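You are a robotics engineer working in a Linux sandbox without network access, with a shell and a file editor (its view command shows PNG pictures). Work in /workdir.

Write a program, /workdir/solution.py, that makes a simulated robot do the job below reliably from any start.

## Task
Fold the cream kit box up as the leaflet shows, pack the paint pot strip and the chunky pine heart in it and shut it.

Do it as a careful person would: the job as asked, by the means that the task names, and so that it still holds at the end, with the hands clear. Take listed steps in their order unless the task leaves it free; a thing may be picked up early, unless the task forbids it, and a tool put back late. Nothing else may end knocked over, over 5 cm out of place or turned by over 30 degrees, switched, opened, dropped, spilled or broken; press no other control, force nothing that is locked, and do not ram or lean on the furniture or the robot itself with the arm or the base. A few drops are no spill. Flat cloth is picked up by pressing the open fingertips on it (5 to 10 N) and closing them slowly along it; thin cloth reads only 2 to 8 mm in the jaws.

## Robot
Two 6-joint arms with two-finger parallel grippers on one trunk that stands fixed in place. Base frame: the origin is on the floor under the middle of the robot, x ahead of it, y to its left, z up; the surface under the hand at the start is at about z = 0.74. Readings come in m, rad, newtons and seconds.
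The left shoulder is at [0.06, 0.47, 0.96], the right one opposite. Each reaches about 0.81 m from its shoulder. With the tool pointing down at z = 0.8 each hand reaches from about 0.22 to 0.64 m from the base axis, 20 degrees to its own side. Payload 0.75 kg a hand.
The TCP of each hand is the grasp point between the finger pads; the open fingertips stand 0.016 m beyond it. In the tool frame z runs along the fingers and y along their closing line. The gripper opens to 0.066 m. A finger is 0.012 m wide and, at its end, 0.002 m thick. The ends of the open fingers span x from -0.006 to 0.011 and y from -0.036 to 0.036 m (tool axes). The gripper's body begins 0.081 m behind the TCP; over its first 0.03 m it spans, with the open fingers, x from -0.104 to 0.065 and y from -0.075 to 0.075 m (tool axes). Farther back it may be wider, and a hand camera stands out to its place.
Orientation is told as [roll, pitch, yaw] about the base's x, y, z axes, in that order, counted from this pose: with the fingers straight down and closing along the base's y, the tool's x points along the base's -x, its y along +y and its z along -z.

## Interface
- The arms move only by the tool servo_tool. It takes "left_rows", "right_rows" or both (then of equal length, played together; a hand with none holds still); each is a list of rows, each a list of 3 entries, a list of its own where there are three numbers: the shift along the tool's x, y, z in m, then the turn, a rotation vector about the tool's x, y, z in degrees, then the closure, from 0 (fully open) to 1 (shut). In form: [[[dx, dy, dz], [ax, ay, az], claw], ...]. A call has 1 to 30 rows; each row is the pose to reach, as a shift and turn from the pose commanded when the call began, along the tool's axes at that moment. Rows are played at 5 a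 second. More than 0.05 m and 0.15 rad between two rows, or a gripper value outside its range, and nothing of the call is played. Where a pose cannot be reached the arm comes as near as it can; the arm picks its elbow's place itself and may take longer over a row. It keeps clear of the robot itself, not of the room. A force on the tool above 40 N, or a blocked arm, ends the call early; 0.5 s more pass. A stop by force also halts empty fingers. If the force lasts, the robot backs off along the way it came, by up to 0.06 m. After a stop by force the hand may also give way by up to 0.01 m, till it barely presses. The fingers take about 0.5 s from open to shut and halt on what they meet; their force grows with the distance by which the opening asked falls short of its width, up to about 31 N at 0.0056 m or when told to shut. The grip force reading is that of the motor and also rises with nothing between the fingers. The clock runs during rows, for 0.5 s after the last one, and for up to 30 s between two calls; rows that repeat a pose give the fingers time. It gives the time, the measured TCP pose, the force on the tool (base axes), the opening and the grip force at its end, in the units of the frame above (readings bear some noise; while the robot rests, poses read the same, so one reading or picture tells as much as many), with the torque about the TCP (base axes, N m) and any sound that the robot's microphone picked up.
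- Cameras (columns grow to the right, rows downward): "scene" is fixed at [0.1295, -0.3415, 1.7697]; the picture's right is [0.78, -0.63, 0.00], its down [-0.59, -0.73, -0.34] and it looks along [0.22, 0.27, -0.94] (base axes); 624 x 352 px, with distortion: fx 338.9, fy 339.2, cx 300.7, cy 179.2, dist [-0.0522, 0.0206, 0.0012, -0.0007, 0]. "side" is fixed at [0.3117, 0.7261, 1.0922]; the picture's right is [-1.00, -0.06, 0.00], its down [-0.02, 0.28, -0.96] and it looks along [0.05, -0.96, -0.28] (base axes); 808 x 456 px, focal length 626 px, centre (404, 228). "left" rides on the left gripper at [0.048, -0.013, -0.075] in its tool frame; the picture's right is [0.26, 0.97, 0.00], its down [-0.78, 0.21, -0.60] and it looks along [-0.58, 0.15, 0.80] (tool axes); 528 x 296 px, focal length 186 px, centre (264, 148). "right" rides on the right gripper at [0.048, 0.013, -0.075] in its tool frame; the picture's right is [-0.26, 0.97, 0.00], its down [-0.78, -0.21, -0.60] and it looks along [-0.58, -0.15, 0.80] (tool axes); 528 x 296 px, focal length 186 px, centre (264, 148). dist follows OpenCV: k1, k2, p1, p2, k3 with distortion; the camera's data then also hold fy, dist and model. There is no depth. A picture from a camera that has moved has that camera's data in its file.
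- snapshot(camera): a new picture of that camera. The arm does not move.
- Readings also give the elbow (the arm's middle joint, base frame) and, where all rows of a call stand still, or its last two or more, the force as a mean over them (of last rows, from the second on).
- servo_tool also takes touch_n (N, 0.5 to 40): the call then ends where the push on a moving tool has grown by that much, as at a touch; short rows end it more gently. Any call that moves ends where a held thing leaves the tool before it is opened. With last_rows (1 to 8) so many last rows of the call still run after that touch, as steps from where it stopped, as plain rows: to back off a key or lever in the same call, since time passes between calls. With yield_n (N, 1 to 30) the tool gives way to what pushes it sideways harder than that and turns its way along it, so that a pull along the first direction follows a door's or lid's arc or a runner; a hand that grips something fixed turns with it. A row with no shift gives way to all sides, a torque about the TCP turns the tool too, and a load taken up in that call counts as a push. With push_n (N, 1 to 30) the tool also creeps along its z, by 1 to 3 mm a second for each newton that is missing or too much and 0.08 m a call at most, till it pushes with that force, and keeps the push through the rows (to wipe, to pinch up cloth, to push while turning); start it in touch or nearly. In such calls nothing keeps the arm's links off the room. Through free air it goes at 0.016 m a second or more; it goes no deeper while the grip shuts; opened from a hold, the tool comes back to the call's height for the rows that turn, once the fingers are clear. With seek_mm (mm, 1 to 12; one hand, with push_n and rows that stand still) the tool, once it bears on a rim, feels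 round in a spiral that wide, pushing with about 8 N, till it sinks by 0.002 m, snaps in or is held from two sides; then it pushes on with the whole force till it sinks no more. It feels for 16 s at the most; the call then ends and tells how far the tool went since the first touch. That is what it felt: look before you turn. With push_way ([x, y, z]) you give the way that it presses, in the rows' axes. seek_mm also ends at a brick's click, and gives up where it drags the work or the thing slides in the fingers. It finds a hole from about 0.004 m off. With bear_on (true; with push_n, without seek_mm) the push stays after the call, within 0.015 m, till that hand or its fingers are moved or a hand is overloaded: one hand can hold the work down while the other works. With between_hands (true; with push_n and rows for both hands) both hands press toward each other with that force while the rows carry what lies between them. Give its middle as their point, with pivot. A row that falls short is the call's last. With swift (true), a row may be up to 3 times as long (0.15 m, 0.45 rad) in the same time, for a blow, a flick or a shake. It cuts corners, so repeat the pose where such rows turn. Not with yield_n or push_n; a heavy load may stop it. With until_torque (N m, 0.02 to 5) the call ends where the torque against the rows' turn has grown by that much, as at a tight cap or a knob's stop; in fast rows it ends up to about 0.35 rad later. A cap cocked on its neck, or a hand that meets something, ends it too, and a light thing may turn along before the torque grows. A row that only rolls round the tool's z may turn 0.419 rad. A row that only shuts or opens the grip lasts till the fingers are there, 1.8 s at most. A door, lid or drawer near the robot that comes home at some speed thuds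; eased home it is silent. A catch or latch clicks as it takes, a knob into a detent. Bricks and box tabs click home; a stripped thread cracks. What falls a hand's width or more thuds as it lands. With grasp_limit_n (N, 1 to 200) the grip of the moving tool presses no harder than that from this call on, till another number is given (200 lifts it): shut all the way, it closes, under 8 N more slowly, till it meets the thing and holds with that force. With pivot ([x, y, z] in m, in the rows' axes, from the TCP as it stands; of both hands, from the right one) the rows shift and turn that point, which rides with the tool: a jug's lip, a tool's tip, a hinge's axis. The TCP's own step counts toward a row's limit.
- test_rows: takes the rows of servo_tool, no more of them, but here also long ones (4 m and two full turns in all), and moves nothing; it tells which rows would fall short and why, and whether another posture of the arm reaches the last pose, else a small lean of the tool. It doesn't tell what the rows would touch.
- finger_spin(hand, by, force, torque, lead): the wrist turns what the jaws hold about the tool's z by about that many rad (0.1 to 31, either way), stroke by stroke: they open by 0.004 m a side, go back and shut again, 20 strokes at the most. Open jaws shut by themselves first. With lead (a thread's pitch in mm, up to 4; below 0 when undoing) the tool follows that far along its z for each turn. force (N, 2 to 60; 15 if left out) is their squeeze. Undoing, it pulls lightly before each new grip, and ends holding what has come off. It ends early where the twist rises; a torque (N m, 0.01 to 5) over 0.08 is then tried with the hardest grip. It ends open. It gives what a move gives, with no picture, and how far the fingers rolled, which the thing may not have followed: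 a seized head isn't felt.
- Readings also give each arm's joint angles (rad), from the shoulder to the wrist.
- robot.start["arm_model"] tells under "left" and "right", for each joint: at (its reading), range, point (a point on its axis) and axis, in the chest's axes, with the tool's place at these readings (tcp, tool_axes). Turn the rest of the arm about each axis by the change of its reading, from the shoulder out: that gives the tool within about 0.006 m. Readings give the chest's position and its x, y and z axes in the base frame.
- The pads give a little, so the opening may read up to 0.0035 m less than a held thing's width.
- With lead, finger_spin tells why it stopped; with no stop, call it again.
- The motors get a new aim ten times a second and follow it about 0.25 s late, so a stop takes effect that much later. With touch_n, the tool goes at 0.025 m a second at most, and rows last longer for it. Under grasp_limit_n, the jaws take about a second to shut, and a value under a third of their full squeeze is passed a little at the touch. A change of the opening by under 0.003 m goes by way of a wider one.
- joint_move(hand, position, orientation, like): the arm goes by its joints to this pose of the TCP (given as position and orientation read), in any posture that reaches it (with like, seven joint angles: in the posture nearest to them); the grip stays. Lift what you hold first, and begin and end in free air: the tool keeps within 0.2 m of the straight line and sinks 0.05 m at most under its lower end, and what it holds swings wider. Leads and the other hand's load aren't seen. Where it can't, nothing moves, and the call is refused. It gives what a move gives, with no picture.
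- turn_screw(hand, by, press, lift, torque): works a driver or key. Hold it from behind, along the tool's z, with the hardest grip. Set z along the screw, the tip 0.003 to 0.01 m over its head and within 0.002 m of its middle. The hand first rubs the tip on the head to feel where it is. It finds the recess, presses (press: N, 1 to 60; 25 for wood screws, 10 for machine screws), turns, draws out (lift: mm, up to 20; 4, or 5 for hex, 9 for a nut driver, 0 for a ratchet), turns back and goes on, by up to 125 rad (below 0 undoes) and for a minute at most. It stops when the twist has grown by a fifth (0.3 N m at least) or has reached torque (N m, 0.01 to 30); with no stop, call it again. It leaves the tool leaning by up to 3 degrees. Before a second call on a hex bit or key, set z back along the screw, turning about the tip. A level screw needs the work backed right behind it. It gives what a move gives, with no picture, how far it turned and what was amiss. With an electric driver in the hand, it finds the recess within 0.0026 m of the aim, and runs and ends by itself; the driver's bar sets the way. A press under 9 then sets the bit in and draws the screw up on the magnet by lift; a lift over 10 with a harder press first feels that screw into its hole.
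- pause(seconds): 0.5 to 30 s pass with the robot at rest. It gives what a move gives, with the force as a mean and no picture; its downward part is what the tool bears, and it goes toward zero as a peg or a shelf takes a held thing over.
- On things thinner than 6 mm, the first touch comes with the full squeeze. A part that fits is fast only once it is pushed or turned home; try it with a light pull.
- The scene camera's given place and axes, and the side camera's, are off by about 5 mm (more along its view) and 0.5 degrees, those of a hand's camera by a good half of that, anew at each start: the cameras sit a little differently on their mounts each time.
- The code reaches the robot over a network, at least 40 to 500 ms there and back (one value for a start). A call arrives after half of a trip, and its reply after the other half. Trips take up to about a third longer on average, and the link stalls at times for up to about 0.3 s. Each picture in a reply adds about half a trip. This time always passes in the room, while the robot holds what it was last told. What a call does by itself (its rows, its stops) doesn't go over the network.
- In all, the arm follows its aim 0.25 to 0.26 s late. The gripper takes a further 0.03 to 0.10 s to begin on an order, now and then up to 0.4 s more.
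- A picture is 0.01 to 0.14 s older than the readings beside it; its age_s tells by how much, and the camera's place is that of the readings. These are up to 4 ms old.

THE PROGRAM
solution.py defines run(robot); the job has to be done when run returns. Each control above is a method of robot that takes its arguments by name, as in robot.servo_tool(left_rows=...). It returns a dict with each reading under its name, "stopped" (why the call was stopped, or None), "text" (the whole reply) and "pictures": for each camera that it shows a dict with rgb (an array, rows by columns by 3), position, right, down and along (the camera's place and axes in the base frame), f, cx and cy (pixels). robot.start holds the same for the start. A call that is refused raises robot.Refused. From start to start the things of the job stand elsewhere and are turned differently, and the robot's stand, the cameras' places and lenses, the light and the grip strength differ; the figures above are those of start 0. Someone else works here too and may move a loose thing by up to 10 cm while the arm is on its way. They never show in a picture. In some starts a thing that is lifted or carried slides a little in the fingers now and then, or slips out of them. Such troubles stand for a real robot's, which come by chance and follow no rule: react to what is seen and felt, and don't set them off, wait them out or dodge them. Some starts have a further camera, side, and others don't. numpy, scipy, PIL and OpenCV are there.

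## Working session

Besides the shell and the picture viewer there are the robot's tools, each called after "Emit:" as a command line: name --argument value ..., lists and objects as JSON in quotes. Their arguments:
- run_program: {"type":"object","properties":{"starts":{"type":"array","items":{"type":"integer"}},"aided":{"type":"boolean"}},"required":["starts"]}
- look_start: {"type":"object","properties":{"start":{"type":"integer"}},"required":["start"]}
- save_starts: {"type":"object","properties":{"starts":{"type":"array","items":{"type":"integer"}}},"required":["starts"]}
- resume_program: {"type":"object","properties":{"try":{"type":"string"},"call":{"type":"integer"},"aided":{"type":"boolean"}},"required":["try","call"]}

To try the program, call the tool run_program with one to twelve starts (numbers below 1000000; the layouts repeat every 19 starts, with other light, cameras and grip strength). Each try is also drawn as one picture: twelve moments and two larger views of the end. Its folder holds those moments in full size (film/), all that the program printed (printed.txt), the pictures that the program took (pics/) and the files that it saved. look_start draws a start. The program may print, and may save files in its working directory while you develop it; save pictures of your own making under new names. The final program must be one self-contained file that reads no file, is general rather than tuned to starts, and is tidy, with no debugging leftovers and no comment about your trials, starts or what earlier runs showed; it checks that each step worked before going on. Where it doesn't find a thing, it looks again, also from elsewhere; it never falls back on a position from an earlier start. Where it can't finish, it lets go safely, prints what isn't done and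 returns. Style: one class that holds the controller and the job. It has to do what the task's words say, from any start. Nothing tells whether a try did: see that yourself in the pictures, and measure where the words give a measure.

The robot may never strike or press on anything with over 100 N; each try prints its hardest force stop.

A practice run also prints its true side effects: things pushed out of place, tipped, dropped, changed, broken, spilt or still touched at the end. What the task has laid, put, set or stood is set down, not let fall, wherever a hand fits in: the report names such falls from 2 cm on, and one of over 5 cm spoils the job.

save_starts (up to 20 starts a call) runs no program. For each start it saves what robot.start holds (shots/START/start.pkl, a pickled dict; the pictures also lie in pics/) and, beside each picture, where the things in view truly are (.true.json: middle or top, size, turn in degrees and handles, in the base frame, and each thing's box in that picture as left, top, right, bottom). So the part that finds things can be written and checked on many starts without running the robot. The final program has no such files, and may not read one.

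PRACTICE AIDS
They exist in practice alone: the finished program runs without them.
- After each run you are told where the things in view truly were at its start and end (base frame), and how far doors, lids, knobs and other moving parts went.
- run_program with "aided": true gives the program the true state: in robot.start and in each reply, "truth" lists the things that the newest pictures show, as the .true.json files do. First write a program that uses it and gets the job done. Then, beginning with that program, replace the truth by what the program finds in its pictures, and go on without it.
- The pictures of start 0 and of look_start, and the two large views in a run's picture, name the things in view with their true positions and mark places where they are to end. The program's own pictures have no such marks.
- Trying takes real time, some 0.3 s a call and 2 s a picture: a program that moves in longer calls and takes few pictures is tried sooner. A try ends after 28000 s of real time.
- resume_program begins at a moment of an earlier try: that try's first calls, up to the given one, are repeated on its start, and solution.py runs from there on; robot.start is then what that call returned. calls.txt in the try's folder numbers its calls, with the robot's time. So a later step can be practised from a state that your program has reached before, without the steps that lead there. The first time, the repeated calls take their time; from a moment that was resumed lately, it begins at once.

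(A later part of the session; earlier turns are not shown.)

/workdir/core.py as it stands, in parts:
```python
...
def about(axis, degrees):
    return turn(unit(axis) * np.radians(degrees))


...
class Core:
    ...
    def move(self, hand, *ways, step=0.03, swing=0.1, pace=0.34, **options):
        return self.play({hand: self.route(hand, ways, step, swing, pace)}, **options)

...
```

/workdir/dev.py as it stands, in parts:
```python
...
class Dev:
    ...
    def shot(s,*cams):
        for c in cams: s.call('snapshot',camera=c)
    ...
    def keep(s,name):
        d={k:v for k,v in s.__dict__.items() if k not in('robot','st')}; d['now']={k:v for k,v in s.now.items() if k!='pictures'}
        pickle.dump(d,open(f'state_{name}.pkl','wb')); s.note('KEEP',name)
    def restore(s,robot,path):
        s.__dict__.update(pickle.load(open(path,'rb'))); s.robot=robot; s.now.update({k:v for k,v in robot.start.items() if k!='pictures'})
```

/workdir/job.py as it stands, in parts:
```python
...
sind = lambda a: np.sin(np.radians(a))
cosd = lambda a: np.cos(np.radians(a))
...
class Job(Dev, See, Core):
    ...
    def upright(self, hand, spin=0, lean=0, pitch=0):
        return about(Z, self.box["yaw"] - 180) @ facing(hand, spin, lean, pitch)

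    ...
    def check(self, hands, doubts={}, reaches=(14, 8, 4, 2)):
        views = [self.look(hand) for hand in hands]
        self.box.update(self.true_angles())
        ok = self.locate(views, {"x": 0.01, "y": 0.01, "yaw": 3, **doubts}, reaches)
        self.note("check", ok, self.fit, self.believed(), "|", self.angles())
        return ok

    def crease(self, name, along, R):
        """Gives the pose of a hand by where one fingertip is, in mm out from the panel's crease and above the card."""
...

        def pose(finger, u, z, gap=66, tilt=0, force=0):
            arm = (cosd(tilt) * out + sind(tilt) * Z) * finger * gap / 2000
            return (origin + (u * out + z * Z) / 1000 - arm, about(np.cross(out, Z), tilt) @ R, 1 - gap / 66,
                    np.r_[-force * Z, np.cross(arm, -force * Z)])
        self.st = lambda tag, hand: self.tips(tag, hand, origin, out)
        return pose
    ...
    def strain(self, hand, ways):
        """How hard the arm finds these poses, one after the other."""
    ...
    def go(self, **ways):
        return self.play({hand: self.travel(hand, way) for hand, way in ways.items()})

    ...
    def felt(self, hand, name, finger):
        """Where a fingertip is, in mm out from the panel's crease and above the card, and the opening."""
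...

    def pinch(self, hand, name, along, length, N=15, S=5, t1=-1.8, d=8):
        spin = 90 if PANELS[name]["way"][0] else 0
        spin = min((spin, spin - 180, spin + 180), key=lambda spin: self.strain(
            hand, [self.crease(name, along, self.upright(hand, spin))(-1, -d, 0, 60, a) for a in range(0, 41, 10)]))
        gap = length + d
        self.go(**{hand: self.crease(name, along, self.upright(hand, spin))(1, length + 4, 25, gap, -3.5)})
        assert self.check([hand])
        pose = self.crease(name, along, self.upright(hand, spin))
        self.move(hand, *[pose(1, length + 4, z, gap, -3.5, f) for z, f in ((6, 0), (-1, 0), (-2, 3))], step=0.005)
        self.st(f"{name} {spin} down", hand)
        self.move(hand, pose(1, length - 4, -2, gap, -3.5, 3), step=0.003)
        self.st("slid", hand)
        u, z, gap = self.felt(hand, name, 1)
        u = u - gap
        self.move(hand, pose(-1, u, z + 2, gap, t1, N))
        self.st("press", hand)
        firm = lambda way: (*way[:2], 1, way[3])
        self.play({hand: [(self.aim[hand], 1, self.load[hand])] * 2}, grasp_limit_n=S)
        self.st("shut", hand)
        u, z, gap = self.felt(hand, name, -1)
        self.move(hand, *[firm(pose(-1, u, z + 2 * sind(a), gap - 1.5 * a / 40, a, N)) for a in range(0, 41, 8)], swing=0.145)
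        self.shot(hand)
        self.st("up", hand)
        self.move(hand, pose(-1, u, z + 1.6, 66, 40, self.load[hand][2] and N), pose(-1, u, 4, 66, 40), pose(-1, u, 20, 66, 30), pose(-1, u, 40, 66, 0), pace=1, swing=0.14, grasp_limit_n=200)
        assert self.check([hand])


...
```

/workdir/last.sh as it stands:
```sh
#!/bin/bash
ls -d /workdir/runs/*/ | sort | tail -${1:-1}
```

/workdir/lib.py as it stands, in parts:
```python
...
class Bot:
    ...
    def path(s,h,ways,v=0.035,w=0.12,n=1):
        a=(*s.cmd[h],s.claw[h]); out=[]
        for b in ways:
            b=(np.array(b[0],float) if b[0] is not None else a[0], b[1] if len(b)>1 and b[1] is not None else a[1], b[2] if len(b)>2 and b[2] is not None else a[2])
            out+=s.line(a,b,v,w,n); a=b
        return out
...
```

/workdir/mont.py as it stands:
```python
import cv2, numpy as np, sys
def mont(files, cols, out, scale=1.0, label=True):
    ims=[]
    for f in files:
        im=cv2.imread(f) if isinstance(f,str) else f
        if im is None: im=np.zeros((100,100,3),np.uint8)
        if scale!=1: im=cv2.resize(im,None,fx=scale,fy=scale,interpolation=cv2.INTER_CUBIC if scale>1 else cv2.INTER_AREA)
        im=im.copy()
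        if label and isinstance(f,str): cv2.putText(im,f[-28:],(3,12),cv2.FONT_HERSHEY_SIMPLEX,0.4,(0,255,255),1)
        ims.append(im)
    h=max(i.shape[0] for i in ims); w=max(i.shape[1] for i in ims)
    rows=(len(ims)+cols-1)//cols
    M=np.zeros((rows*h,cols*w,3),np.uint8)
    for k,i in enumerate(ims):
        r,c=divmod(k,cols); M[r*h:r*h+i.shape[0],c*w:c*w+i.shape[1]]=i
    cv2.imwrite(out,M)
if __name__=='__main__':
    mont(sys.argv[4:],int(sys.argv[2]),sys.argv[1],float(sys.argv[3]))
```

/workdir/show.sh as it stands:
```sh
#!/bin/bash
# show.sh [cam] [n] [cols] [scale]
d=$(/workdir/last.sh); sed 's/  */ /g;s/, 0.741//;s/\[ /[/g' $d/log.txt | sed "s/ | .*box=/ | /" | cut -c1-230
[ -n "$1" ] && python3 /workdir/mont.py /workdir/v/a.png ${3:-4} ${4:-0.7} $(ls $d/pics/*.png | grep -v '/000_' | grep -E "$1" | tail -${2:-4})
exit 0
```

Emit:
resume_program --try "runs/026_start10" --call 73 --aided true

```text
start 10: the program crashed; ended at 253 s after 60 calls; force stops 0; side effects: none; picture: runs/030_start10/film.png
truly, at the start (base frame, m): cream kit box middle [0.382, -0.011, 0.741], turned -172.0 degrees; paint pot strip middle [0.355, 0.302, 0.752], turned -99.0 degrees; cream kit box inside top [0.382, -0.012, 0.742], turned -172.0 degrees; chunky pine heart middle [0.459, 0.251, 0.75], turned 147.0 degrees; cream kit box right side middle [0.28, -0.025, 0.741], turned to -0.0 degrees (shut 90.0, open 0.0); cream kit box back wall middle [0.396, -0.117, 0.741], turned to -0.0 degrees (shut 90.0, open 0.0); cream kit box right back ear middle [0.295, -0.13, 0.741], turned to 0.0 degrees (shut 90.0, open 0.0); cream kit box front wall middle [0.367, 0.095, 0.741], turned to -0.0 degrees (shut 90.0, open 0.0); cream kit box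 inner wall middle [0.359, 0.152, 0.741], turned to -0.0 degrees (shut 90.0, open 0.0); cream kit box right front ear middle [0.266, 0.081, 0.741], turned to -0.0 degrees (shut 90.0, open 0.0); cream kit box left side middle [0.484, 0.003, 0.741], turned to -0.0 degrees (shut 90.0, open 0.0); cream kit box wall top middle [0.363, 0.124, 0.741], turned to -0.0 degrees (shut 90.0, open 0.0); cream kit box left back ear middle [0.498, -0.102, 0.741], turned to 0.0 degrees (shut 90.0, open 0.0); cream kit box left front ear middle [0.469, 0.109, 0.741], turned to -0.0 degrees (shut 90.0, open 0.0); cream kit box lid middle [0.41, -0.218, 0.741], turned to 0.0 degrees (shut 90.0, open 0.0); blue sock middle [0.549, 0.345, 0.744], its own corners (two of the hem, then the upper outer ends) [[0.408, 0.382, 0.745], [0.541, 0.279, 0.745], [0.701, 0.352, 0.746], [0.674, 0.402, 0.747]], the middle of its top edge [0.521, 0.35, 0.741], 100% lying open
truly, at the end (base frame, m): cream kit box middle [0.367, -0.164, 0.741], turned -180.0 degrees; paint pot strip middle [0.355, 0.302, 0.752], turned -99.0 degrees; cream kit box inside top [0.367, -0.165, 0.742], turned -180.0 degrees; chunky pine heart middle [0.459, 0.251, 0.75], turned 147.0 degrees; cream kit box inner wall middle [0.366, 0.001, 0.741], turned to 0.1 degrees (shut 90.0, open 0.0); cream kit box wall top middle [0.366, -0.028, 0.741], turned to -0.1 degrees (shut 90.0, open 0.0); cream kit box front wall middle [0.366, -0.057, 0.741], turned to 0.0 degrees (shut 90.0, open 0.0); cream kit box left front ear middle [0.469, -0.057, 0.741], turned to 0.2 degrees (shut 90.0, open 0.0); cream kit box right front ear middle [0.264, -0.057, 0.742], turned to 0.4 degrees (shut 90.0, open 0.0); cream kit box left side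 middle [0.469, -0.164, 0.741], turned to 0.3 degrees (shut 90.0, open 0.0); cream kit box right side middle [0.264, -0.164, 0.741], turned to 0.1 degrees (shut 90.0, open 0.0); cream kit box back wall middle [0.367, -0.271, 0.741], turned to 0.0 degrees (shut 90.0, open 0.0); kit box leaflet middle [0.683, -0.065, 0.873], turned -97.0 degrees; cream kit box left back ear middle [0.47, -0.27, 0.741], turned to 0.2 degrees (shut 90.0, open 0.0); cream kit box right back ear middle [0.265, -0.271, 0.741], turned to 0.4 degrees (shut 90.0, open 0.0); blue sock middle [0.549, 0.345, 0.744], its own corners (two of the hem, then the upper outer ends) [[0.408, 0.382, 0.745], [0.541, 0.279, 0.745], [0.701, 0.352, 0.746], [0.674, 0.402, 0.747]], the middle of its top edge [0.521, 0.35, 0.741], 100% lying open
truly, parts that move: cream kit box right side turns from 90 (shut) to 0 (open) degrees: -0 at the start, -0 to 0.4 on the way, 0.1 at the end; cream kit box back wall turns from 90 (shut) to 0 (open) degrees: -0 at the start, -0.1 to 0.2 on the way, 0 at the end; cream kit box right back ear turns from 90 (shut) to 0 (open) degrees: 0 at the start, 0 to 0.6 on the way, 0.4 at the end; cream kit box front wall turns from 90 (shut) to 0 (open) degrees: -0 at the start, -0.1 to 0.2 on the way, 0 at the end; cream kit box inner wall turns from 90 (shut) to 0 (open) degrees: -0 at the start, -0 to 0.1 on the way, 0.1 at the end; cream kit box right front ear turns from 90 (shut) to 0 (open) degrees: -0 at the start, -0 to 0.6 on the way, 0.4 at the end; cream kit box left side turns from 90 (shut) to 0 (open) degrees: -0 at the start, -0 to 0.3 on the way, 0.3 at the end; cream kit box wall top turns from 90 (shut) to 0 (open) degrees: -0 at the start, -0.1 to -0 on the way,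 -0.1 at the end
Traceback (most recent call last):
  File "solution.py", line 10, in run
    j.pinch('right','inner',0,52.1,d=11)
    ~~~~~~~^^^^^^^^^^^^^^^^^^^^^^^^^^^^^
  File "/workdir/job.py", line 185, in pinch
    assert self.check([hand])
           ~~~~~~~~~~^^^^^^^^
AssertionError
```

```bash
cd /workdir; ./show.sh
```

```text
[75 123] check True (104, 110, 0.14) 374.8,-136.2,181.4 | 369,-138,181
[76 125] left side -90 down in [-5.4 0.9] out [57.2 -2.8] tilt -3.4 F [1. 8.] 62.7 0.0 box=369,-138,181
[77 127] slid in [-10.8 0.9] out [49.8 -2.9] tilt -3.5 F [7. 0.] 60.7 1.1 box=367,-139,181
[78 129] press in [-9.9 -0.8] out [50.8 -2.8] tilt -1.9 F [4. 26.] 60.7 0.3 box=367,-139,181
[79 135] shut in [-10. -0.7] out [49.8 -2.7] tilt -1.9 F [1. 25.] 59.8 5.9 box=367,-139,181
[81 137] up in [-7. 1.8] out [15.6 19.9] tilt 38.7 F [0. 2.] 29.0 0.0 box=368,-141,181
[83 141] check True (100, 106, 0.15) 371.6,-138.4,181.3 | 366,-141,181
[85 144] check True (125, 130, 0.14) 371.6,-138.2,181.2 | 366,-141,181
[86 147] right side -90 down in [-1.3 2.1] out [60. -1.4] tilt -3.3 F [4. 21.] 61.4 0.9 box=366,-141,181
[87 148] slid in [-2.3 1.3] out [59.7 -1.5] tilt -2.7 F [11. 24.] 62.1 4.2 box=366,-141,181
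[88 150] press in [-4.4 0.6] out [59.8 -1.5] tilt -1.9 F [-4. 28.] 64.3 0.1 box=368,-141,181
[89 156] shut in [-3.3 0.5] out [59.5 -1.6] tilt -1.9 F [-1. 28.] 62.8 4.4 box=367,-142,181
[91 158] up in [3.6 1.9] out [31.2 25.1] tilt 40.0 F [-1. 10.] 36.1 0.0 box=360,-143,181
[93 161] check True (126, 127, 0.14) 379.1,-135.2,181.0 | 373,-138,181
[95 165] check True (152, 155, 0.11) 379.3,-138.4,181.0 | 373,-138,181
[96 168] right wing 270 down in [-1.7 0.5] out [52. -2.3] tilt -3.0 F [2. 22.] 53.8 0.6 box=373,-138,181
[97 169] slid in [-2.8 -0.4] out [52. -2.5] tilt -2.2 F [14. 27.] 54.8 3.6 box=373,-138,181
[98 171] press in [-2.7 -0.3] out [52.1 -2. ] tilt -1.8 F [-2. 27.] 54.9 1.4 Rw=1 box=373,-138,181
[99 177] shut in [-1.8 -0.2] out [46.8 -2. ] tilt -2.2 F [-5. 26.] 48.7 2.9 Rw=1 box=373,-138,181
[101 179] up in [5.9 2. ] out [26.2 18.9] tilt 39.9 F [2. 5.] 26.4 0.1 Rw=1 box=371,-138,180
[103 182] check True (192, 192, 0.16) 378.5,-137.6,180.8 Rw=1 | 373,-137,181
[105 186] check True (128, 124, 0.12) 377.9,-138.4,180.9 Rw=1 | 373,-137,181
[106 189] left wing 270 down in [-5.3 0.4] out [47.2 -3. ] tilt -3.7 F [-3. 10.] 52.6 0.1 Rw=1 box=373,-137,181
[107 190] slid in [-11.7 0.3] out [41.3 -2.8] tilt -3.4 F [5. 0.] 53.1 0.4 Rw=1 box=372,-137,180
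[108 192] press in [-11.1 -0.6] out [42.1 -2.4] tilt -1.9 F [1. 27.] 53.2 0.1 Rw=1 box=372,-137,180
[109 198] shut in [-10.8 -0.6] out [41.2 -2.2] tilt -1.8 F [2. 28.] 52.1 5.9 Rw=1 box=372,-137,180
[111 200] up in [-9.4 0.6] out [8.7 14.9] tilt 38.2 F [-1. 14.] 23.1 0.1 Rw=1 box=373,-138,180
[113 204] check True (198, 199, 0.12) 375.9,-139.4,180.1 Rw=1 | 371,-138,180
[115 210] check True (53, 54, 0.05) 376.6,-140.5,180.0 Rw=1 | 371,-138,180
[116 213] flap 0 down in [-3.4 0.4] out [47.8 -2.8] tilt -3.5 F [0. 16.] 51.3 0.1 Rw=1 box=371,-138,180
[117 214] slid in [-4.2 0.3] out [47.9 -2.7] tilt -3.3 F [5. 16.] 52.2 1.9 Rw=1 box=371,-138,180
[118 216] press in [-3.6 -0.9] out [48.1 -2.5] tilt -1.8 F [-1. 32.] 51.8 0.6 Rw=1 box=371,-138,180
[119 222] shut in [-3.6 -0.9] out [43.2 -2.7] tilt -2.2 F [-2. 33.] 46.8 6.3 Rw=1 box=371,-138,180
[121 225] up in [0. 1.2] out [31.8 28.3] tilt 40.5 F [2. 24.] 41.8 4.2 Rw=1 flap=43 box=371,-138,180
[123 228] check True (47, 49, 0.11) 377.0,-139.9,180.2 Rw=1 flap=18 | 371,-137,180
[125 233] check True (68, 77, 0.25) 378.9,-138.9,180.0 Rw=1 flap=18 | 371,-137,180
[125 233] short right [0.377 0.024 0.766] 0.0062 [58. 69. 26. -2. 89. 62.]
[126 236] inner 0 down in [-3.7 18. ] out [59.2 15.7] tilt -2.1 F [4. 0.] 62.9 0.1 box=371,-137,180
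[127 240] slid in [-13.7 3.9] out [49.4 0.5] tilt -3.1 F [-0. 5.] 63.2 0.8 box=371,-138,180
[128 241] press in [-13.8 1.9] out [48.8 0.4] tilt -1.4 F [6. 12.] 62.6 0.0 box=371,-138,180
[129 247] shut in [20. 0.4] out [20.3 0.4] tilt -1.3 F [5. 10.] 0.3 2.8 box=367,-163,180
[131 249] up in [20.5 1.1] out [20.7 1.3] tilt 39.8 F [2. 13.] 0.3 2.4 box=367,-163,180
[131 249] short right [0.379 0.053 0.782] 0.0872 [58. 67. 26. 0. 88. 63.]
[133 252] check False (20, 74, 0.32) 378.9,-138.9,180.0 Rw=1 flap=18 | 367,-164,180
```

```bash
cd /workdir; python3 - <<'E'
s=open('job.py').read()
a=s.index('    def pinch('); b=s.index('POSES =')
s=s[:a]+'''    def pinch(self, hand, name, along, length, N=15, S=7, t1=-1.8, d=6):
        spin = 90 if PANELS[name]["way"][0] else 0
        spin = min((spin, spin - 180, spin + 180), key=lambda spin: self.strain(
            hand, [self.crease(name, along, self.upright(hand, spin))(-1, -d, 0, 60, a) for a in range(0, 41, 10)]))
        gap = length + d + 5
        self.go(**{hand: self.crease(name, along, self.upright(hand, spin))(-1, -d, 25, gap, t1)})
        assert self.check([hand])
        pose = self.crease(name, along, self.upright(hand, spin))
        self.move(hand, *[pose(-1, -d, z, gap, t1, f) for z, f in ((6, 0), (1, 0), (0, N))], step=0.005)
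        self.st(f"{name} {spin} down", hand)
        firm = lambda way: (*way[:2], 1, way[3])
        u, z, gap = self.felt(hand, name, -1)
        self.move(hand, firm(pose(-1, u, z, gap - 5, t1, N)), pace=1, grasp_limit_n=S)
        self.st("shut", hand)
        u, z, gap = self.felt(hand, name, -1)
        for a in (-1, 0, 1.5, 3, 5, 8, 12, 18, 25):
            self.move(hand, firm(pose(-1, u, z + 2 * sind(a), gap - 1.5 * a / 40, a, N)), swing=0.145)
            self.shot(hand)
            self.st(f"up {a}", hand)
            if self.now[hand + "_opening"] < 0.04:
                break
        self.move(hand, pose(-1, u, 4, 66, a), pose(-1, u, 20, 66, a), pose(-1, u, 40, 66, 0), pace=1, swing=0.14, grasp_limit_n=200)
        assert self.check([hand])


'''+s[b:]
open('job.py','w').write(s)
E
cat > solution.py <<'E'
import sys; sys.path.insert(0,'/workdir')
from job import *
def run(robot):
    j=Job.__new__(Job); j.restore(robot,'/workdir/runs/026_start10/state_c.pkl')
    j.pinch('right','left side',30,52.8)
    j.pinch('right','right side',30,52.8)
    j.pinch('right','left wing',15,45.3)
E
```

```text
(no output)
```

Emit:
resume_program --try "runs/026_start10" --call 73 --aided true

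```text
start 10: the program ran to its end; ended at 188 s after 68 calls; force stops 0; side effects: none; picture: runs/031_start10/film.png
truly, at the start (base frame, m): cream kit box middle [0.382, -0.011, 0.741], turned -172.0 degrees; paint pot strip middle [0.355, 0.302, 0.752], turned -99.0 degrees; cream kit box inside top [0.382, -0.012, 0.742], turned -172.0 degrees; chunky pine heart middle [0.459, 0.251, 0.75], turned 147.0 degrees; cream kit box right side middle [0.28, -0.025, 0.741], turned to -0.0 degrees (shut 90.0, open 0.0); cream kit box back wall middle [0.396, -0.117, 0.741], turned to -0.0 degrees (shut 90.0, open 0.0); cream kit box right back ear middle [0.295, -0.13, 0.741], turned to 0.0 degrees (shut 90.0, open 0.0); cream kit box front wall middle [0.367, 0.095, 0.741], turned to -0.0 degrees (shut 90.0, open 0.0); cream kit box inner wall middle [0.359, 0.152, 0.741], turned to -0.0 degrees (shut 90.0, open 0.0); cream kit box right front ear middle [0.266, 0.081, 0.741], turned to -0.0 degrees (shut 90.0, open 0.0); cream kit box left side middle [0.484, 0.003, 0.741], turned to -0.0 degrees (shut 90.0, open 0.0); cream kit box wall top middle [0.363, 0.124, 0.741], turned to -0.0 degrees (shut 90.0, open 0.0); cream kit box left back ear middle [0.498, -0.102, 0.741], turned to 0.0 degrees (shut 90.0, open 0.0); cream kit box left front ear middle [0.469, 0.109, 0.741], turned to -0.0 degrees (shut 90.0, open 0.0); cream kit box lid middle [0.41, -0.218, 0.741], turned to 0.0 degrees (shut 90.0, open 0.0); blue sock middle [0.549, 0.345, 0.744], its own corners (two of the hem, then the upper outer ends) [[0.408, 0.382, 0.745], [0.541, 0.279, 0.745], [0.701, 0.352, 0.746], [0.674, 0.402, 0.747]], the middle of its top edge [0.521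, 0.35, 0.741], 100% lying open
truly, at the end (base frame, m): cream kit box middle [0.383, -0.141, 0.741], turned 179.0 degrees; paint pot strip middle [0.355, 0.302, 0.752], turned -99.0 degrees; cream kit box inside top [0.382, -0.143, 0.743], turned 179.0 degrees; chunky pine heart middle [0.459, 0.251, 0.75], turned 147.0 degrees; cream kit box left lid wing middle [0.471, -0.356, 0.742], turned to 2.4 degrees (shut 90.0, open 0.0); cream kit box lid middle [0.379, -0.351, 0.741], turned to 0.0 degrees (shut 90.0, open 0.0); cream kit box left back ear middle [0.483, -0.249, 0.741], turned to 0.2 degrees (shut 90.0, open 0.0); cream kit box lid flap middle [0.377, -0.449, 0.741], turned to 0.3 degrees (shut 90.0, open 0.0); cream kit box back wall middle [0.381, -0.248, 0.741], turned to -0.0 degrees (shut 90.0, open 0.0); cream kit box right lid wing middle [0.286, -0.352, 0.741], turned to 0.3 degrees (shut 90.0, open 0.0); cream kit box left side middle [0.485, -0.143, 0.741], turned to 0.2 degrees (shut 90.0, open 0.0); cream kit box right back ear middle [0.278, -0.246, 0.745], turned to 0.2 degrees (shut 90.0, open 0.0); tea towel middle [0.557, -0.6, 0.761], its own corners [[0.67, -0.511, 0.754], [0.667, -0.597, 0.75], [0.461, -0.693, 0.741], [0.588, -0.559, 0.786]], 21% lying open; cream kit box right side middle [0.28, -0.139, 0.745], turned to 8.0 degrees (shut 90.0, open 0.0); cream kit box left front ear middle [0.487, -0.036, 0.741], turned to 0.0 degrees (shut 90.0, open 0.0); cream kit box front wall middle [0.384, -0.034, 0.741], turned to 0.0 degrees (shut 90.0, open 0.0)
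truly, parts that move: cream kit box right side turns from 90 (shut) to 0 (open) degrees: -0 at the start, -0 to 30 on the way, 8 at the end; cream kit box back wall turns from 90 (shut) to 0 (open) degrees: -0 at the start, -0.1 to 0.2 on the way, -0 at the end; cream kit box right back ear turns from 90 (shut) to 0 (open) degrees: 0 at the start, 0 to 0.2 on the way, 0.2 at the end; cream kit box front wall turns from 90 (shut) to 0 (open) degrees: -0 at the start, -0 to 0.2 on the way, 0 at the end; cream kit box inner wall turns from 90 (shut) to 0 (open) degrees: -0 at the start, -0 to -0 on the way, 0 at the end; cream kit box right front ear turns from 90 (shut) to 0 (open) degrees: -0 at the start, -0 to -0 on the way, -0 at the end; cream kit box left side turns from 90 (shut) to 0 (open) degrees: -0 at the start, -0 to 11.7 on the way, 0.2 at the end; cream kit box wall top turns from 90 (shut) to 0 (open) degrees: -0 at the start, -0 to -0 on the way, 0 at the end
```

```bash
cd /workdir; ./show.sh
```

```text
[75 123] check True (106, 111, 0.22) 374.7,-136.0,181.4 | 369,-138,181
[76 125] left side -90 down in [-8. -0.6] out [57.8 -2.8] tilt -1.9 F [3. 25.] 65.8 0.1 box=369,-138,181
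[77 127] shut in [-8. -0.5] out [52.2 -2.2] tilt -1.6 F [2. 11.] 60.2 7.2 box=369,-138,181
[79 128] up -1 in [-8.1 -0.4] out [52.1 -1.6] tilt -1.1 F [5. 12.] 60.2 7.6 Ls=1 box=369,-138,181
[81 129] up 0 in [-8. -0.5] out [52.2 -0.5] tilt -0.1 F [5. 13.] 60.2 7.4 Ls=2 box=369,-138,181
[83 130] up 1.5 in [-7.8 -0.4] out [52.2 1.1] tilt 1.4 F [7. 11.] 60.0 6.4 Ls=4 box=369,-138,181
[85 132] up 3 in [-7.8 -0.4] out [52.1 2.7] tilt 3.0 F [6. 12.] 60.0 7.2 Ls=6 box=369,-138,181
[87 134] up 5 in [-7.8 -0.3] out [51.9 4.6] tilt 4.7 F [5. 13.] 59.9 6.4 Ls=8 box=369,-138,181
[89 135] up 8 in [-7.9 -0.1] out [51.4 8. ] tilt 7.8 F [6. 12.] 59.9 5.9 Ls=12 box=369,-138,181
[91 137] up 12 in [-6.1 -0.1] out [41.1 9.6] tilt 11.6 F [0. 5.] 48.1 1.2 box=372,-138,181
[93 139] up 18 in [1.1 0.1] out [22.4 6.7] tilt 17.0 F [-1. 10.] 22.3 0.0 box=379,-138,181
[95 141] check True (103, 107, 0.16) 374.7,-136.9,181.6 | 369,-139,182
[97 145] check True (129, 131, 0.14) 374.7,-136.7,181.6 | 369,-139,182
[98 147] right side 270 down in [-4.7 0.3] out [61.1 -1.5] tilt -1.6 F [1. 24.] 65.8 0.1 box=369,-139,182
[99 148] shut in [-3.7 0.4] out [53.8 -1.5] tilt -1.9 F [-0. 19.] 57.6 1.0 box=369,-139,182
[101 149] up -1 in [-3.6 0.3] out [53.2 -0.7] tilt -1.1 F [4. 23.] 56.8 6.9 Rs=1 box=368,-139,182
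[103 151] up 0 in [-3.5 0.2] out [52.8 0.1] tilt -0.1 F [5. 23.] 56.3 6.1 Rs=2 box=368,-139,182
[105 152] up 1.5 in [-3.5 0.3] out [52.8 1.9] tilt 1.6 F [4. 24.] 56.3 6.0 Rs=4 box=368,-139,182
[107 154] up 3 in [-3.5 0.2] out [52.6 3.2] tilt 3.0 F [3. 24.] 56.2 5.9 Rs=6 box=368,-139,182
[109 155] up 5 in [-3.5 0.2] out [52.8 5. ] tilt 4.9 F [4. 23.] 56.5 5.9 Rs=8 box=368,-139,182
[111 156] up 8 in [-3.3 0.2] out [52.6 8.1] tilt 8.1 F [4. 23.] 56.4 5.6 Rs=11 box=368,-139,182
[113 158] up 12 in [-3.4 0.5] out [51.6 12.1] tilt 11.9 F [4. 24.] 56.2 4.8 Rs=16 box=368,-139,182
[115 160] up 18 in [-3.1 0.7] out [49.7 18.2] tilt 18.3 F [3. 23.] 55.6 6.5 Rs=22 box=368,-139,182
[117 161] up 25 in [-3. 0.8] out [47. 24.2] tilt 25.1 F [4. 22.] 55.2 4.5 Rs=30 box=368,-139,182
[119 164] check True (126, 127, 0.17) 386.7,-137.2,179.1 Rs=8 | 381,-141,179
[121 168] check True (129, 124, 0.1) 386.5,-141.6,179.3 Rs=8 | 381,-141,179
[122 171] left wing -90 down in [-10. -0.7] out [46.2 -3.2] tilt -2.5 F [-6. 26.] 56.2 0.0 Rs=8 box=381,-141,179
[123 172] shut in [-9.3 -0.8] out [45.1 -2. ] tilt -1.2 F [7. 10.] 54.4 4.2 Rs=8 Lw=2 box=382,-141,179
[125 174] up -1 in [-8.5 -1. ] out [43.6 -1.8] tilt -0.9 F [5. 12.] 52.1 9.2 Rs=8 Lw=2 box=381,-141,179
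[127 175] up 0 in [-8.1 -0.7] out [43.8 -0.9] tilt -0.2 F [4. 12.] 51.9 9.0 Rs=8 Lw=3 box=381,-141,179
[129 176] up 1.5 in [-8.2 -1. ] out [43.7 0.4] tilt 1.5 F [4. 11.] 51.9 8.7 Rs=8 Lw=5 box=381,-141,179
[131 178] up 3 in [-8.2 -0.8] out [43.7 2. ] tilt 3.1 F [5. 12.] 52.0 8.4 Rs=8 Lw=7 box=381,-141,179
[133 179] up 5 in [-8.3 -0.7] out [43.2 3.7] tilt 4.9 F [5. 11.] 51.7 8.2 Rs=8 Lw=9 box=381,-141,179
[135 181] up 8 in [-8.2 -0.3] out [42.9 6.6] tilt 7.8 F [6. 10.] 51.6 7.2 Rs=8 Lw=13 box=381,-141,179
[137 182] up 12 in [-8.4 -0.4] out [41.9 10.2] tilt 12.0 F [7. 9.] 51.4 6.9 Rs=8 Lw=18 box=381,-141,179
[139 184] up 18 in [-3.6 0.1] out [23.2 8.5] tilt 17.2 F [2. 2.] 28.1 0.1 Rs=8 Lw=2 box=383,-142,179
[141 187] check True (197, 200, 0.12) 387.4,-142.3,179.2 Rs=8 Lw=2 | 383,-141,179
```

```bash
cd /workdir
python3 - <<'E'
s=open('job.py').read()
s=s.replace('''        def pose(finger, u, z, gap=66, tilt=0, force=0):
            arm = (cosd(tilt) * out + sind(tilt) * Z) * finger * gap / 2000
            return (origin + (u * out + z * Z) / 1000 - arm, about(np.cross(out, Z), tilt) @ R, 1 - gap / 66,
                    np.r_[-force * Z, np.cross(arm, -force * Z)])
''','''        def pose(finger, u, z, gap=66, tilt=0, force=0, pull=0):
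            arm = (cosd(tilt) * out + sind(tilt) * Z) * finger * gap / 2000
            push = -force * Z - pull * out
            return origin + (u * out + z * Z) / 1000 - arm, about(np.cross(out, Z), tilt) @ R, 1 - gap / 66, np.r_[push, np.cross(arm, push)]
''')
a=s.index('    def pinch('); b=s.index('POSES =')
s=s[:a]+'''    def pinch(self, hand, name, along, L, N=17, S=8, pull=4, top=38, close=False):
        a = self.box.get(name, 0)
        d = 6 if a < 8 else min(60 - L * cosd(a), 0.8 * L)
        t0 = -1.8
        if a > 45:
            t0 = 25
            d = min(0.8 * L, (61 - L * cosd(a - t0)) / cosd(t0))
        spin = 90 if PANELS[name]["way"][0] else 0
        spin = min((spin, spin - 180, spin + 180), key=lambda spin: self.strain(
            hand, [self.crease(name, along, self.upright(hand, spin))(-1, -d, 0, 60, t) for t in np.linspace(t0, top, 4)]))
        gap = min(66, L + d + 6) if a < 8 else 66
        if a < 8:
            self.go(**{hand: self.crease(name, along, self.upright(hand, spin))(-1, -d, 25, gap, t0)})
            assert self.check([hand])
        else:
            self.go(**{hand: self.crease(name, along, self.upright(hand, spin))(-1, -d + 8 + L * sind(a) * np.tan(np.radians(max(t0, 0))), 10 + L * sind(a), gap, t0)})
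        pose = self.crease(name, along, self.upright(hand, spin))
        self.move(hand, *([pose(-1, -d + 6, 12, gap, t0)] if a >= 8 else []), step=0.015) if a >= 8 else 0
        self.move(hand, *[pose(-1, -d, z, gap, t0, f) for z, f in ((6, 0), (1, 0), (0, N if a < 45 else 10))], step=0.005)
        self.st(f"{name} {a:.0f} d={d:.0f} {spin} down", hand)
        u, z, gap = self.felt(hand, name, -1)
        firm = lambda way: (*way[:2], 1, way[3])
        if a < 45:
            width = L * cosd(a) - u
            self.move(hand, firm(pose(-1, u, z, width, t0, N, pull)), pace=1, grasp_limit_n=S)
            self.st("shut", hand)
            rise = np.arctan2(L * sind(a), width)
            ways = []
            for t in np.linspace(t0, top, 9)[1:]:
                line = rise + np.radians(t - t0)
                width = (np.sqrt(L * L - (u * np.sin(line)) ** 2) - u * np.cos(line)) * np.cos(line - np.radians(t))
                ways.append(firm(pose(-1, u, z + 2 * sind(t), width, t, N, pull)))
            self.move(hand, *ways, swing=0.145)
            self.shot(hand)
            self.st("up", hand)
            gap = 1000 * self.now[hand + "_opening"]
        if close:
            for end in (40, 28, 20, 14):
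                if end < gap - 4:
                    self.move(hand, pose(-1, u, z + 1.2, end, top, 12), pace=0.07, grasp_limit_n=15)
                    self.shot(hand)
                    self.st(f"close {end}", hand)
                    gap = 1000 * self.now[hand + "_opening"]
                    if gap > end + 5:
                        break
        self.claw[hand] = 1 - gap / 66
        self.move(hand, pose(-1, u, z + 1.2, min(gap + 4, 66), top, 8), pose(-1, u, z + 1.2, 66, top, 8), pace=0.1, grasp_limit_n=200)
        self.st("open", hand)
        self.move(hand, pose(-1, u, 5, 66, top), pose(-1, u + 8, 15, 66, top), pose(-1, u + 8, 70, 66, 15))
        assert self.check([hand])


'''+s[b:]
open('job.py','w').write(s)
E
cat > solution.py <<'E'
import sys; sys.path.insert(0,'/workdir')
from job import *
def run(robot):
    j=Job.__new__(Job); j.restore(robot,'/workdir/runs/026_start10/state_c.pkl')
    for name,along,L in (('left side',30,52.8),('right side',30,52.8)):
        for i in range(5):
            a=j.box.get(name,0)
            if a>86: break
            j.pinch('right',name,along,L,close=a>15)
    j.keep('f')
E
```

```text
(no output)
```

Emit:
resume_program --try "runs/026_start10" --call 73 --aided true

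```text
start 10: the program ran to its end; ended at 308 s after 112 calls; force stops 0; side effects: none; picture: runs/032_start10/film.png
truly, at the start (base frame, m): cream kit box middle [0.382, -0.011, 0.741], turned -172.0 degrees; paint pot strip middle [0.355, 0.302, 0.752], turned -99.0 degrees; cream kit box inside top [0.382, -0.012, 0.742], turned -172.0 degrees; chunky pine heart middle [0.459, 0.251, 0.75], turned 147.0 degrees; cream kit box right side middle [0.28, -0.025, 0.741], turned to -0.0 degrees (shut 90.0, open 0.0); cream kit box back wall middle [0.396, -0.117, 0.741], turned to -0.0 degrees (shut 90.0, open 0.0); cream kit box right back ear middle [0.295, -0.13, 0.741], turned to 0.0 degrees (shut 90.0, open 0.0); cream kit box front wall middle [0.367, 0.095, 0.741], turned to -0.0 degrees (shut 90.0, open 0.0); cream kit box inner wall middle [0.359, 0.152, 0.741], turned to -0.0 degrees (shut 90.0, open 0.0); cream kit box right front ear middle [0.266, 0.081, 0.741], turned to -0.0 degrees (shut 90.0, open 0.0); cream kit box left side middle [0.484, 0.003, 0.741], turned to -0.0 degrees (shut 90.0, open 0.0); cream kit box wall top middle [0.363, 0.124, 0.741], turned to -0.0 degrees (shut 90.0, open 0.0); cream kit box left back ear middle [0.498, -0.102, 0.741], turned to 0.0 degrees (shut 90.0, open 0.0); cream kit box left front ear middle [0.469, 0.109, 0.741], turned to -0.0 degrees (shut 90.0, open 0.0); cream kit box lid middle [0.41, -0.218, 0.741], turned to 0.0 degrees (shut 90.0, open 0.0); blue sock middle [0.549, 0.345, 0.744], its own corners (two of the hem, then the upper outer ends) [[0.408, 0.382, 0.745], [0.541, 0.279, 0.745], [0.701, 0.352, 0.746], [0.674, 0.402, 0.747]], the middle of its top edge [0.521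, 0.35, 0.741], 100% lying open
truly, at the end (base frame, m): cream kit box middle [0.328, -0.144, 0.741], turned -180.0 degrees; paint pot strip middle [0.355, 0.302, 0.752], turned -99.0 degrees; cream kit box inside top [0.328, -0.146, 0.742], turned -180.0 degrees; chunky pine heart middle [0.459, 0.251, 0.75], turned 147.0 degrees; cream kit box right side middle [0.226, -0.145, 0.741], turned to 0.4 degrees (shut 90.0, open 0.0); cream kit box right back ear middle [0.227, -0.251, 0.742], turned to 0.3 degrees (shut 90.0, open 0.0); cream kit box right front ear middle [0.225, -0.038, 0.742], turned to 0.3 degrees (shut 90.0, open 0.0); cream kit box back wall middle [0.329, -0.251, 0.741], turned to 0.1 degrees (shut 90.0, open 0.0); cream kit box front wall middle [0.328, -0.037, 0.741], turned to 0.4 degrees (shut 90.0, open 0.0); cream kit box left side middle [0.414, -0.143, 0.766], turned to 70.4 degrees (shut 90.0, open 0.0); cream kit box right lid wing middle [0.238, -0.358, 0.741], turned to 0.2 degrees (shut 90.0, open 0.0); cream kit box wall top middle [0.327, -0.008, 0.742], turned to -0.1 degrees (shut 90.0, open 0.0); cream kit box left back ear middle [0.414, -0.25, 0.766], turned to -0.0 degrees (shut 90.0, open 0.0); cream kit box lid middle [0.33, -0.354, 0.741], turned to -0.1 degrees (shut 90.0, open 0.0); cream kit box inner wall middle [0.327, 0.021, 0.742], turned to -0.1 degrees (shut 90.0, open 0.0); cream kit box left front ear middle [0.413, -0.036, 0.766], turned to -0.1 degrees (shut 90.0, open 0.0)
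truly, parts that move: cream kit box right side turns from 90 (shut) to 0 (open) degrees: -0 at the start, -0 to 0.4 on the way, 0.4 at the end; cream kit box back wall turns from 90 (shut) to 0 (open) degrees: -0 at the start, -0 to 0.3 on the way, 0.1 at the end; cream kit box right back ear turns from 90 (shut) to 0 (open) degrees: 0 at the start, 0 to 0.3 on the way, 0.3 at the end; cream kit box front wall turns from 90 (shut) to 0 (open) degrees: -0 at the start, -0 to 0.4 on the way, 0.4 at the end; cream kit box inner wall turns from 90 (shut) to 0 (open) degrees: -0 at the start, -0.1 to -0 on the way, -0.1 at the end; cream kit box right front ear turns from 90 (shut) to 0 (open) degrees: -0 at the start, -0 to 0.3 on the way, 0.3 at the end; cream kit box left side turns from 90 (shut) to 0 (open) degrees: -0 at the start, -0 to 132.1 on the way, 70.4 at the end; cream kit box wall top turns from 90 (shut) to 0 (open) degrees: -0 at the start, -0.1 to -0 on the way, -0.1 at the end
```

```bash
cd /workdir; ./show.sh
```

```text
[75 123] check True (104, 110, 0.16) 374.7,-135.5,181.4 | 369,-138,181
[76 126] left side 0 d=6 -90 down in [-7. -0.5] out [58.8 -2.6] tilt -1.8 F [4. 30.] 65.8 0.1 box=369,-138,181
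[77 127] shut in [-7.5 -0.4] out [51.7 -2.1] tilt -1.7 F [8. 18.] 59.2 8.4 box=369,-138,181
[79 129] up in [-8.3 1.5] out [23.3 25.1] tilt 36.8 F [3. 9.] 39.5 0.0 Ls=5 box=368,-139,181
[80 132] open in [-8.7 1.8] out [43.6 42.3] tilt 37.8 F [-2. 2.] 66.2 0.1 Ls=5 box=366,-140,181
[82 134] check True (97, 100, 0.13) 373.1,-139.3,181.2 Ls=5 | 366,-140,181
[84 137] check True (98, 108, 0.19) 371.9,-137.9,181.2 Ls=5 | 366,-140,181
[85 140] left side 5 d=6 -90 down in [-7.2 -0.6] out [59. -2.8] tilt -1.9 F [-1. 25.] 66.2 0.0 Ls=5 box=366,-140,181
[86 141] shut in [-7.3 -0.5] out [52. -2.2] tilt -1.7 F [9. 18.] 59.3 6.8 Ls=5 box=367,-140,181
[88 144] up in [-6.7 1.6] out [32.3 31.9] tilt 37.8 F [4. 14.] 49.4 8.7 Ls=42 box=358,-140,180
[89 147] open in [-7.4 1.7] out [44.3 41.9] tilt 37.8 F [-2. 4.] 65.5 0.1 Ls=21 box=357,-141,181
[91 149] check True (97, 99, 0.13) 363.7,-140.1,180.8 Ls=21 | 357,-141,181
[94 155] left side 21 d=11 270 down in [-11.7 -0.6] out [54.1 -2.8] tilt -1.9 F [-5. 27.] 65.8 0.0 Ls=21 box=357,-141,181
[95 156] shut in [-11.6 -0.4] out [46.4 -2.5] tilt -2.0 F [2. 22.] 58.0 8.8 Ls=21 box=358,-141,181
[97 159] up in [-11.5 1.5] out [27.9 31.9] tilt 37.6 F [5. 12.] 49.8 4.6 Ls=63 box=350,-141,180
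[99 162] close 40 in [-10.2 3.1] out [23.3 29.6] tilt 38.4 F [5. 11.] 42.7 11.4 Ls=63 box=347,-142,180
[101 169] close 28 in [-10.1 3.9] out [22.2 30.2] tilt 39.1 F [4. 22.] 41.7 13.6 Ls=64 box=346,-142,180
[102 171] open in [-11.4 1.4] out [40. 41.7] tilt 38.1 F [-3. 5.] 65.3 0.2 Ls=33 box=345,-142,180
[104 173] check True (96, 99, 0.13) 351.3,-141.1,180.5 Ls=33 | 345,-142,180
[107 179] left side 33 d=16 -90 down in [-17.3 -0.5] out [48.4 -2.8] tilt -2.0 F [-0. 28.] 65.8 0.1 Ls=33 box=345,-142,180
[108 180] shut in [-17.2 -0.4] out [42.1 -2.3] tilt -1.9 F [5. 20.] 59.3 0.1 Ls=33 box=346,-142,180
[110 183] up in [-15.8 1.6] out [1.8 14.8] tilt 36.9 F [3. 11.] 22.0 0.1 Ls=117 box=346,-142,180
[112 185] close 14 in [-12.5 1.1] out [-2.8 8.8] tilt 38.5 F [4. 17.] 12.3 0.0 Ls=113 box=336,-143,180
[113 188] open in [-16.8 1.5] out [35. 41.9] tilt 37.9 F [-1. 4.] 65.7 0.1 Ls=62 box=332,-144,181
[115 190] check True (77, 89, 0.18) 338.2,-144.6,180.8 Ls=62 | 332,-144,181
[118 196] left side 62 d=21 -90 down in [-21.2 0.3] out [38. 27.7] tilt 24.9 F [-4. 27.] 65.2 0.1 Ls=62 box=332,-144,181
[120 198] close 40 in [-20.1 1.4] out [10.6 25.4] tilt 38.1 F [2. 17.] 39.0 0.0 Ls=98 box=333,-144,180
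[122 201] close 28 in [-18.6 1.2] out [2.3 17.6] tilt 38.2 F [4. 17.] 26.5 0.1 Ls=112 box=333,-144,180
[124 204] close 20 in [-18.2 1.4] out [-4. 12.7] tilt 38.4 F [5. 16.] 18.1 0.2 Ls=120 box=333,-144,180
[126 206] close 14 in [-18.2 1.3] out [-6.3 10.7] tilt 38.4 F [7. 19.] 15.1 0.0 Ls=132 box=332,-144,180
[127 209] open in [-21.7 1.3] out [30.1 41.8] tilt 38.1 F [-3. 5.] 65.7 0.0 Ls=70 box=328,-144,180
[129 211] check True (81, 91, 0.26) 335.2,-144.8,180.6 Ls=70 | 328,-144,180
[130 214] REPLY right hand out of reach, row 9 (row 9: the arm would meet the robot's body; short by 0.017 m and 0.0 rad)
[132 215] check True (126, 130, 0.14) 334.0,-141.9,180.6 Ls=70 | 328,-144,180
[133 217] REPLY right hand out of reach, row 1 (row 1: the arm would meet the robot's body; short by 0.006 m and 0.017 rad)
[134 218] right side 0 d=6 270 down in [-6.6 57.8] out [59.6 55.8] tilt -1.7 F [0. -1.] 66.2 0.1 Ls=70 box=328,-144,180
[135 223] shut in [21.2 44.4] out [21.2 44.4] tilt -0.9 F [0. 2.] 0.0 0.1 Ls=70 box=328,-144,180
[137 225] up in [10.8 64.2] out [10.8 64.2] tilt 37.7 F [3. 2.] 0.0 0.1 Ls=70 box=328,-144,180
[138 229] open in [-4.7 51.8] out [47. 92.7] tilt 38.4 F [-4. -2.] 65.9 0.0 Ls=70 box=328,-144,180
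[140 231] check True (100, 103, 0.13) 333.3,-142.3,180.5 Ls=70 | 328,-144,180
[141 234] REPLY right hand out of reach, row 6 (row 6: the arm would meet the robot's body; short by 0.021 m and 0.0 rad)
[143 235] check True (122, 131, 0.15) 334.1,-142.3,180.6 Ls=70 | 328,-144,180
[144 237] REPLY right hand out of reach, row 1 (row 1: the arm would meet the robot's body; short by 0.006 m and 0.017 rad)
[145 238] right side 0 d=6 270 down in [-4.2 62. ] out [61.7 60.2] tilt -1.5 F [0. 0.] 65.9 0.1 Ls=70 box=328,-144,180
[146 243] shut in [22. 48.4] out [22.3 48.4] tilt -1.0 F [-0. 1.] 0.3 0.0 Ls=70 box=328,-144,180
[148 245] up in [12.1 67.1] out [12.3 67.3] tilt 37.7 F [4. 2.] 0.3 0.0 Ls=70 box=328,-144,180
[149 249] open in [-2.4 56.3] out [49.4 97.1] tilt 38.3 F [-3. -2.] 66.0 0.0 Ls=70 box=328,-144,180
[151 251] check True (104, 104, 0.13) 333.6,-141.9,180.6 Ls=70 | 328,-144,180
[152 254] REPLY right hand out of reach, row 6 (row 6: the arm would meet the robot's body; short by 0.019 m and 0.0 rad)
[154 255] check True (125, 133, 0.14) 334.3,-142.0,180.6 Ls=70 | 328,-144,180
[155 256] REPLY right hand out of reach, row 1 (row 1: the arm would meet the robot's body; short by 0.008 m and 0.017 rad)
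[156 258] right side 0 d=6 270 down in [-5.1 62.4] out [60.8 60.5] tilt -1.7 F [0. -1.] 66.0 0.1 Ls=70 box=328,-144,180
[157 258] REPLY right hand out of reach, row 1 (row 1: the arm would meet the robot's body; short by 0.003 m and 0.0 rad)
[158 259] shut in [-6.1 58.3] out [59.9 56.5] tilt -1.5 F [-1. -0.] 66.0 0.0 Ls=70 box=328,-144,180
[160 263] up in [2.1 61. ] out [21. 75.8] tilt 38.1 F [3. 1.] 24.0 0.1 Ls=70 box=328,-144,180
[161 266] open in [-3.9 56.7] out [47.9 97.5] tilt 38.2 F [-4. -2.] 66.0 0.0 Ls=70 box=328,-144,180
[163 268] check True (97, 99, 0.13) 333.8,-142.3,180.6 Ls=70 | 328,-144,180
[164 271] REPLY right hand out of reach, row 6 (row 6: the arm would meet the robot's body; short by 0.02 m and 0.0 rad)
[166 272] check True (128, 132, 0.14) 334.1,-141.6,180.5 Ls=70 | 328,-144,180
[167 273] REPLY right hand out of reach, row 1 (row 1: the arm would meet the robot's body; short by 0.008 m and 0.017 rad)
[168 274] right side 0 d=6 -90 down in [-5.4 61.7] out [60.5 59.7] tilt -1.7 F [1. -1.] 66.0 0.1 Ls=70 box=328,-144,180
[169 279] shut in [23.1 47.9] out [23.1 47.9] tilt -0.6 F [2. 1.] 0.0 0.1 Ls=70 box=328,-144,180
[171 282] up in [11.5 67.2] out [11.5 67.2] tilt 37.7 F [2. 1.] 0.0 0.1 Ls=70 box=328,-144,180
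[172 285] open in [-4.7 55.6] out [47.2 96.3] tilt 38.1 F [-4. -2.] 66.0 0.1 Ls=70 box=328,-144,180
[174 288] check True (98, 100, 0.15) 333.7,-141.9,180.6 Ls=70 | 328,-144,180
[175 290] REPLY right hand out of reach, row 6 (row 6: the arm would meet the robot's body; short by 0.019 m and 0.0 rad)
[177 291] check True (128, 132, 0.16) 334.2,-141.7,180.5 Ls=70 | 328,-144,180
[178 293] REPLY right hand out of reach, row 1 (row 1: the arm would meet the robot's body; short by 0.008 m and 0.017 rad)
[179 294] right side 0 d=6 -90 down in [-5.8 61.8] out [60.2 59.9] tilt -1.7 F [0. -1.] 66.0 0.1 Ls=70 box=328,-144,180
[180 299] shut in [20.8 47.8] out [21. 47.8] tilt -1.0 F [1. 2.] 0.2 0.0 Ls=70 box=328,-144,180
[182 302] up in [11.9 67.7] out [12. 67.9] tilt 37.8 F [4. 1.] 0.2 0.0 Ls=70 box=328,-144,180
[183 305] open in [-4.4 55.6] out [47. 96.4] tilt 38.5 F [-4. -2.] 65.6 0.1 Ls=70 box=328,-144,180
[185 308] check True (100, 105, 0.11) 333.4,-142.1,180.6 Ls=70 | 328,-144,180
[185 308] KEEP f
```

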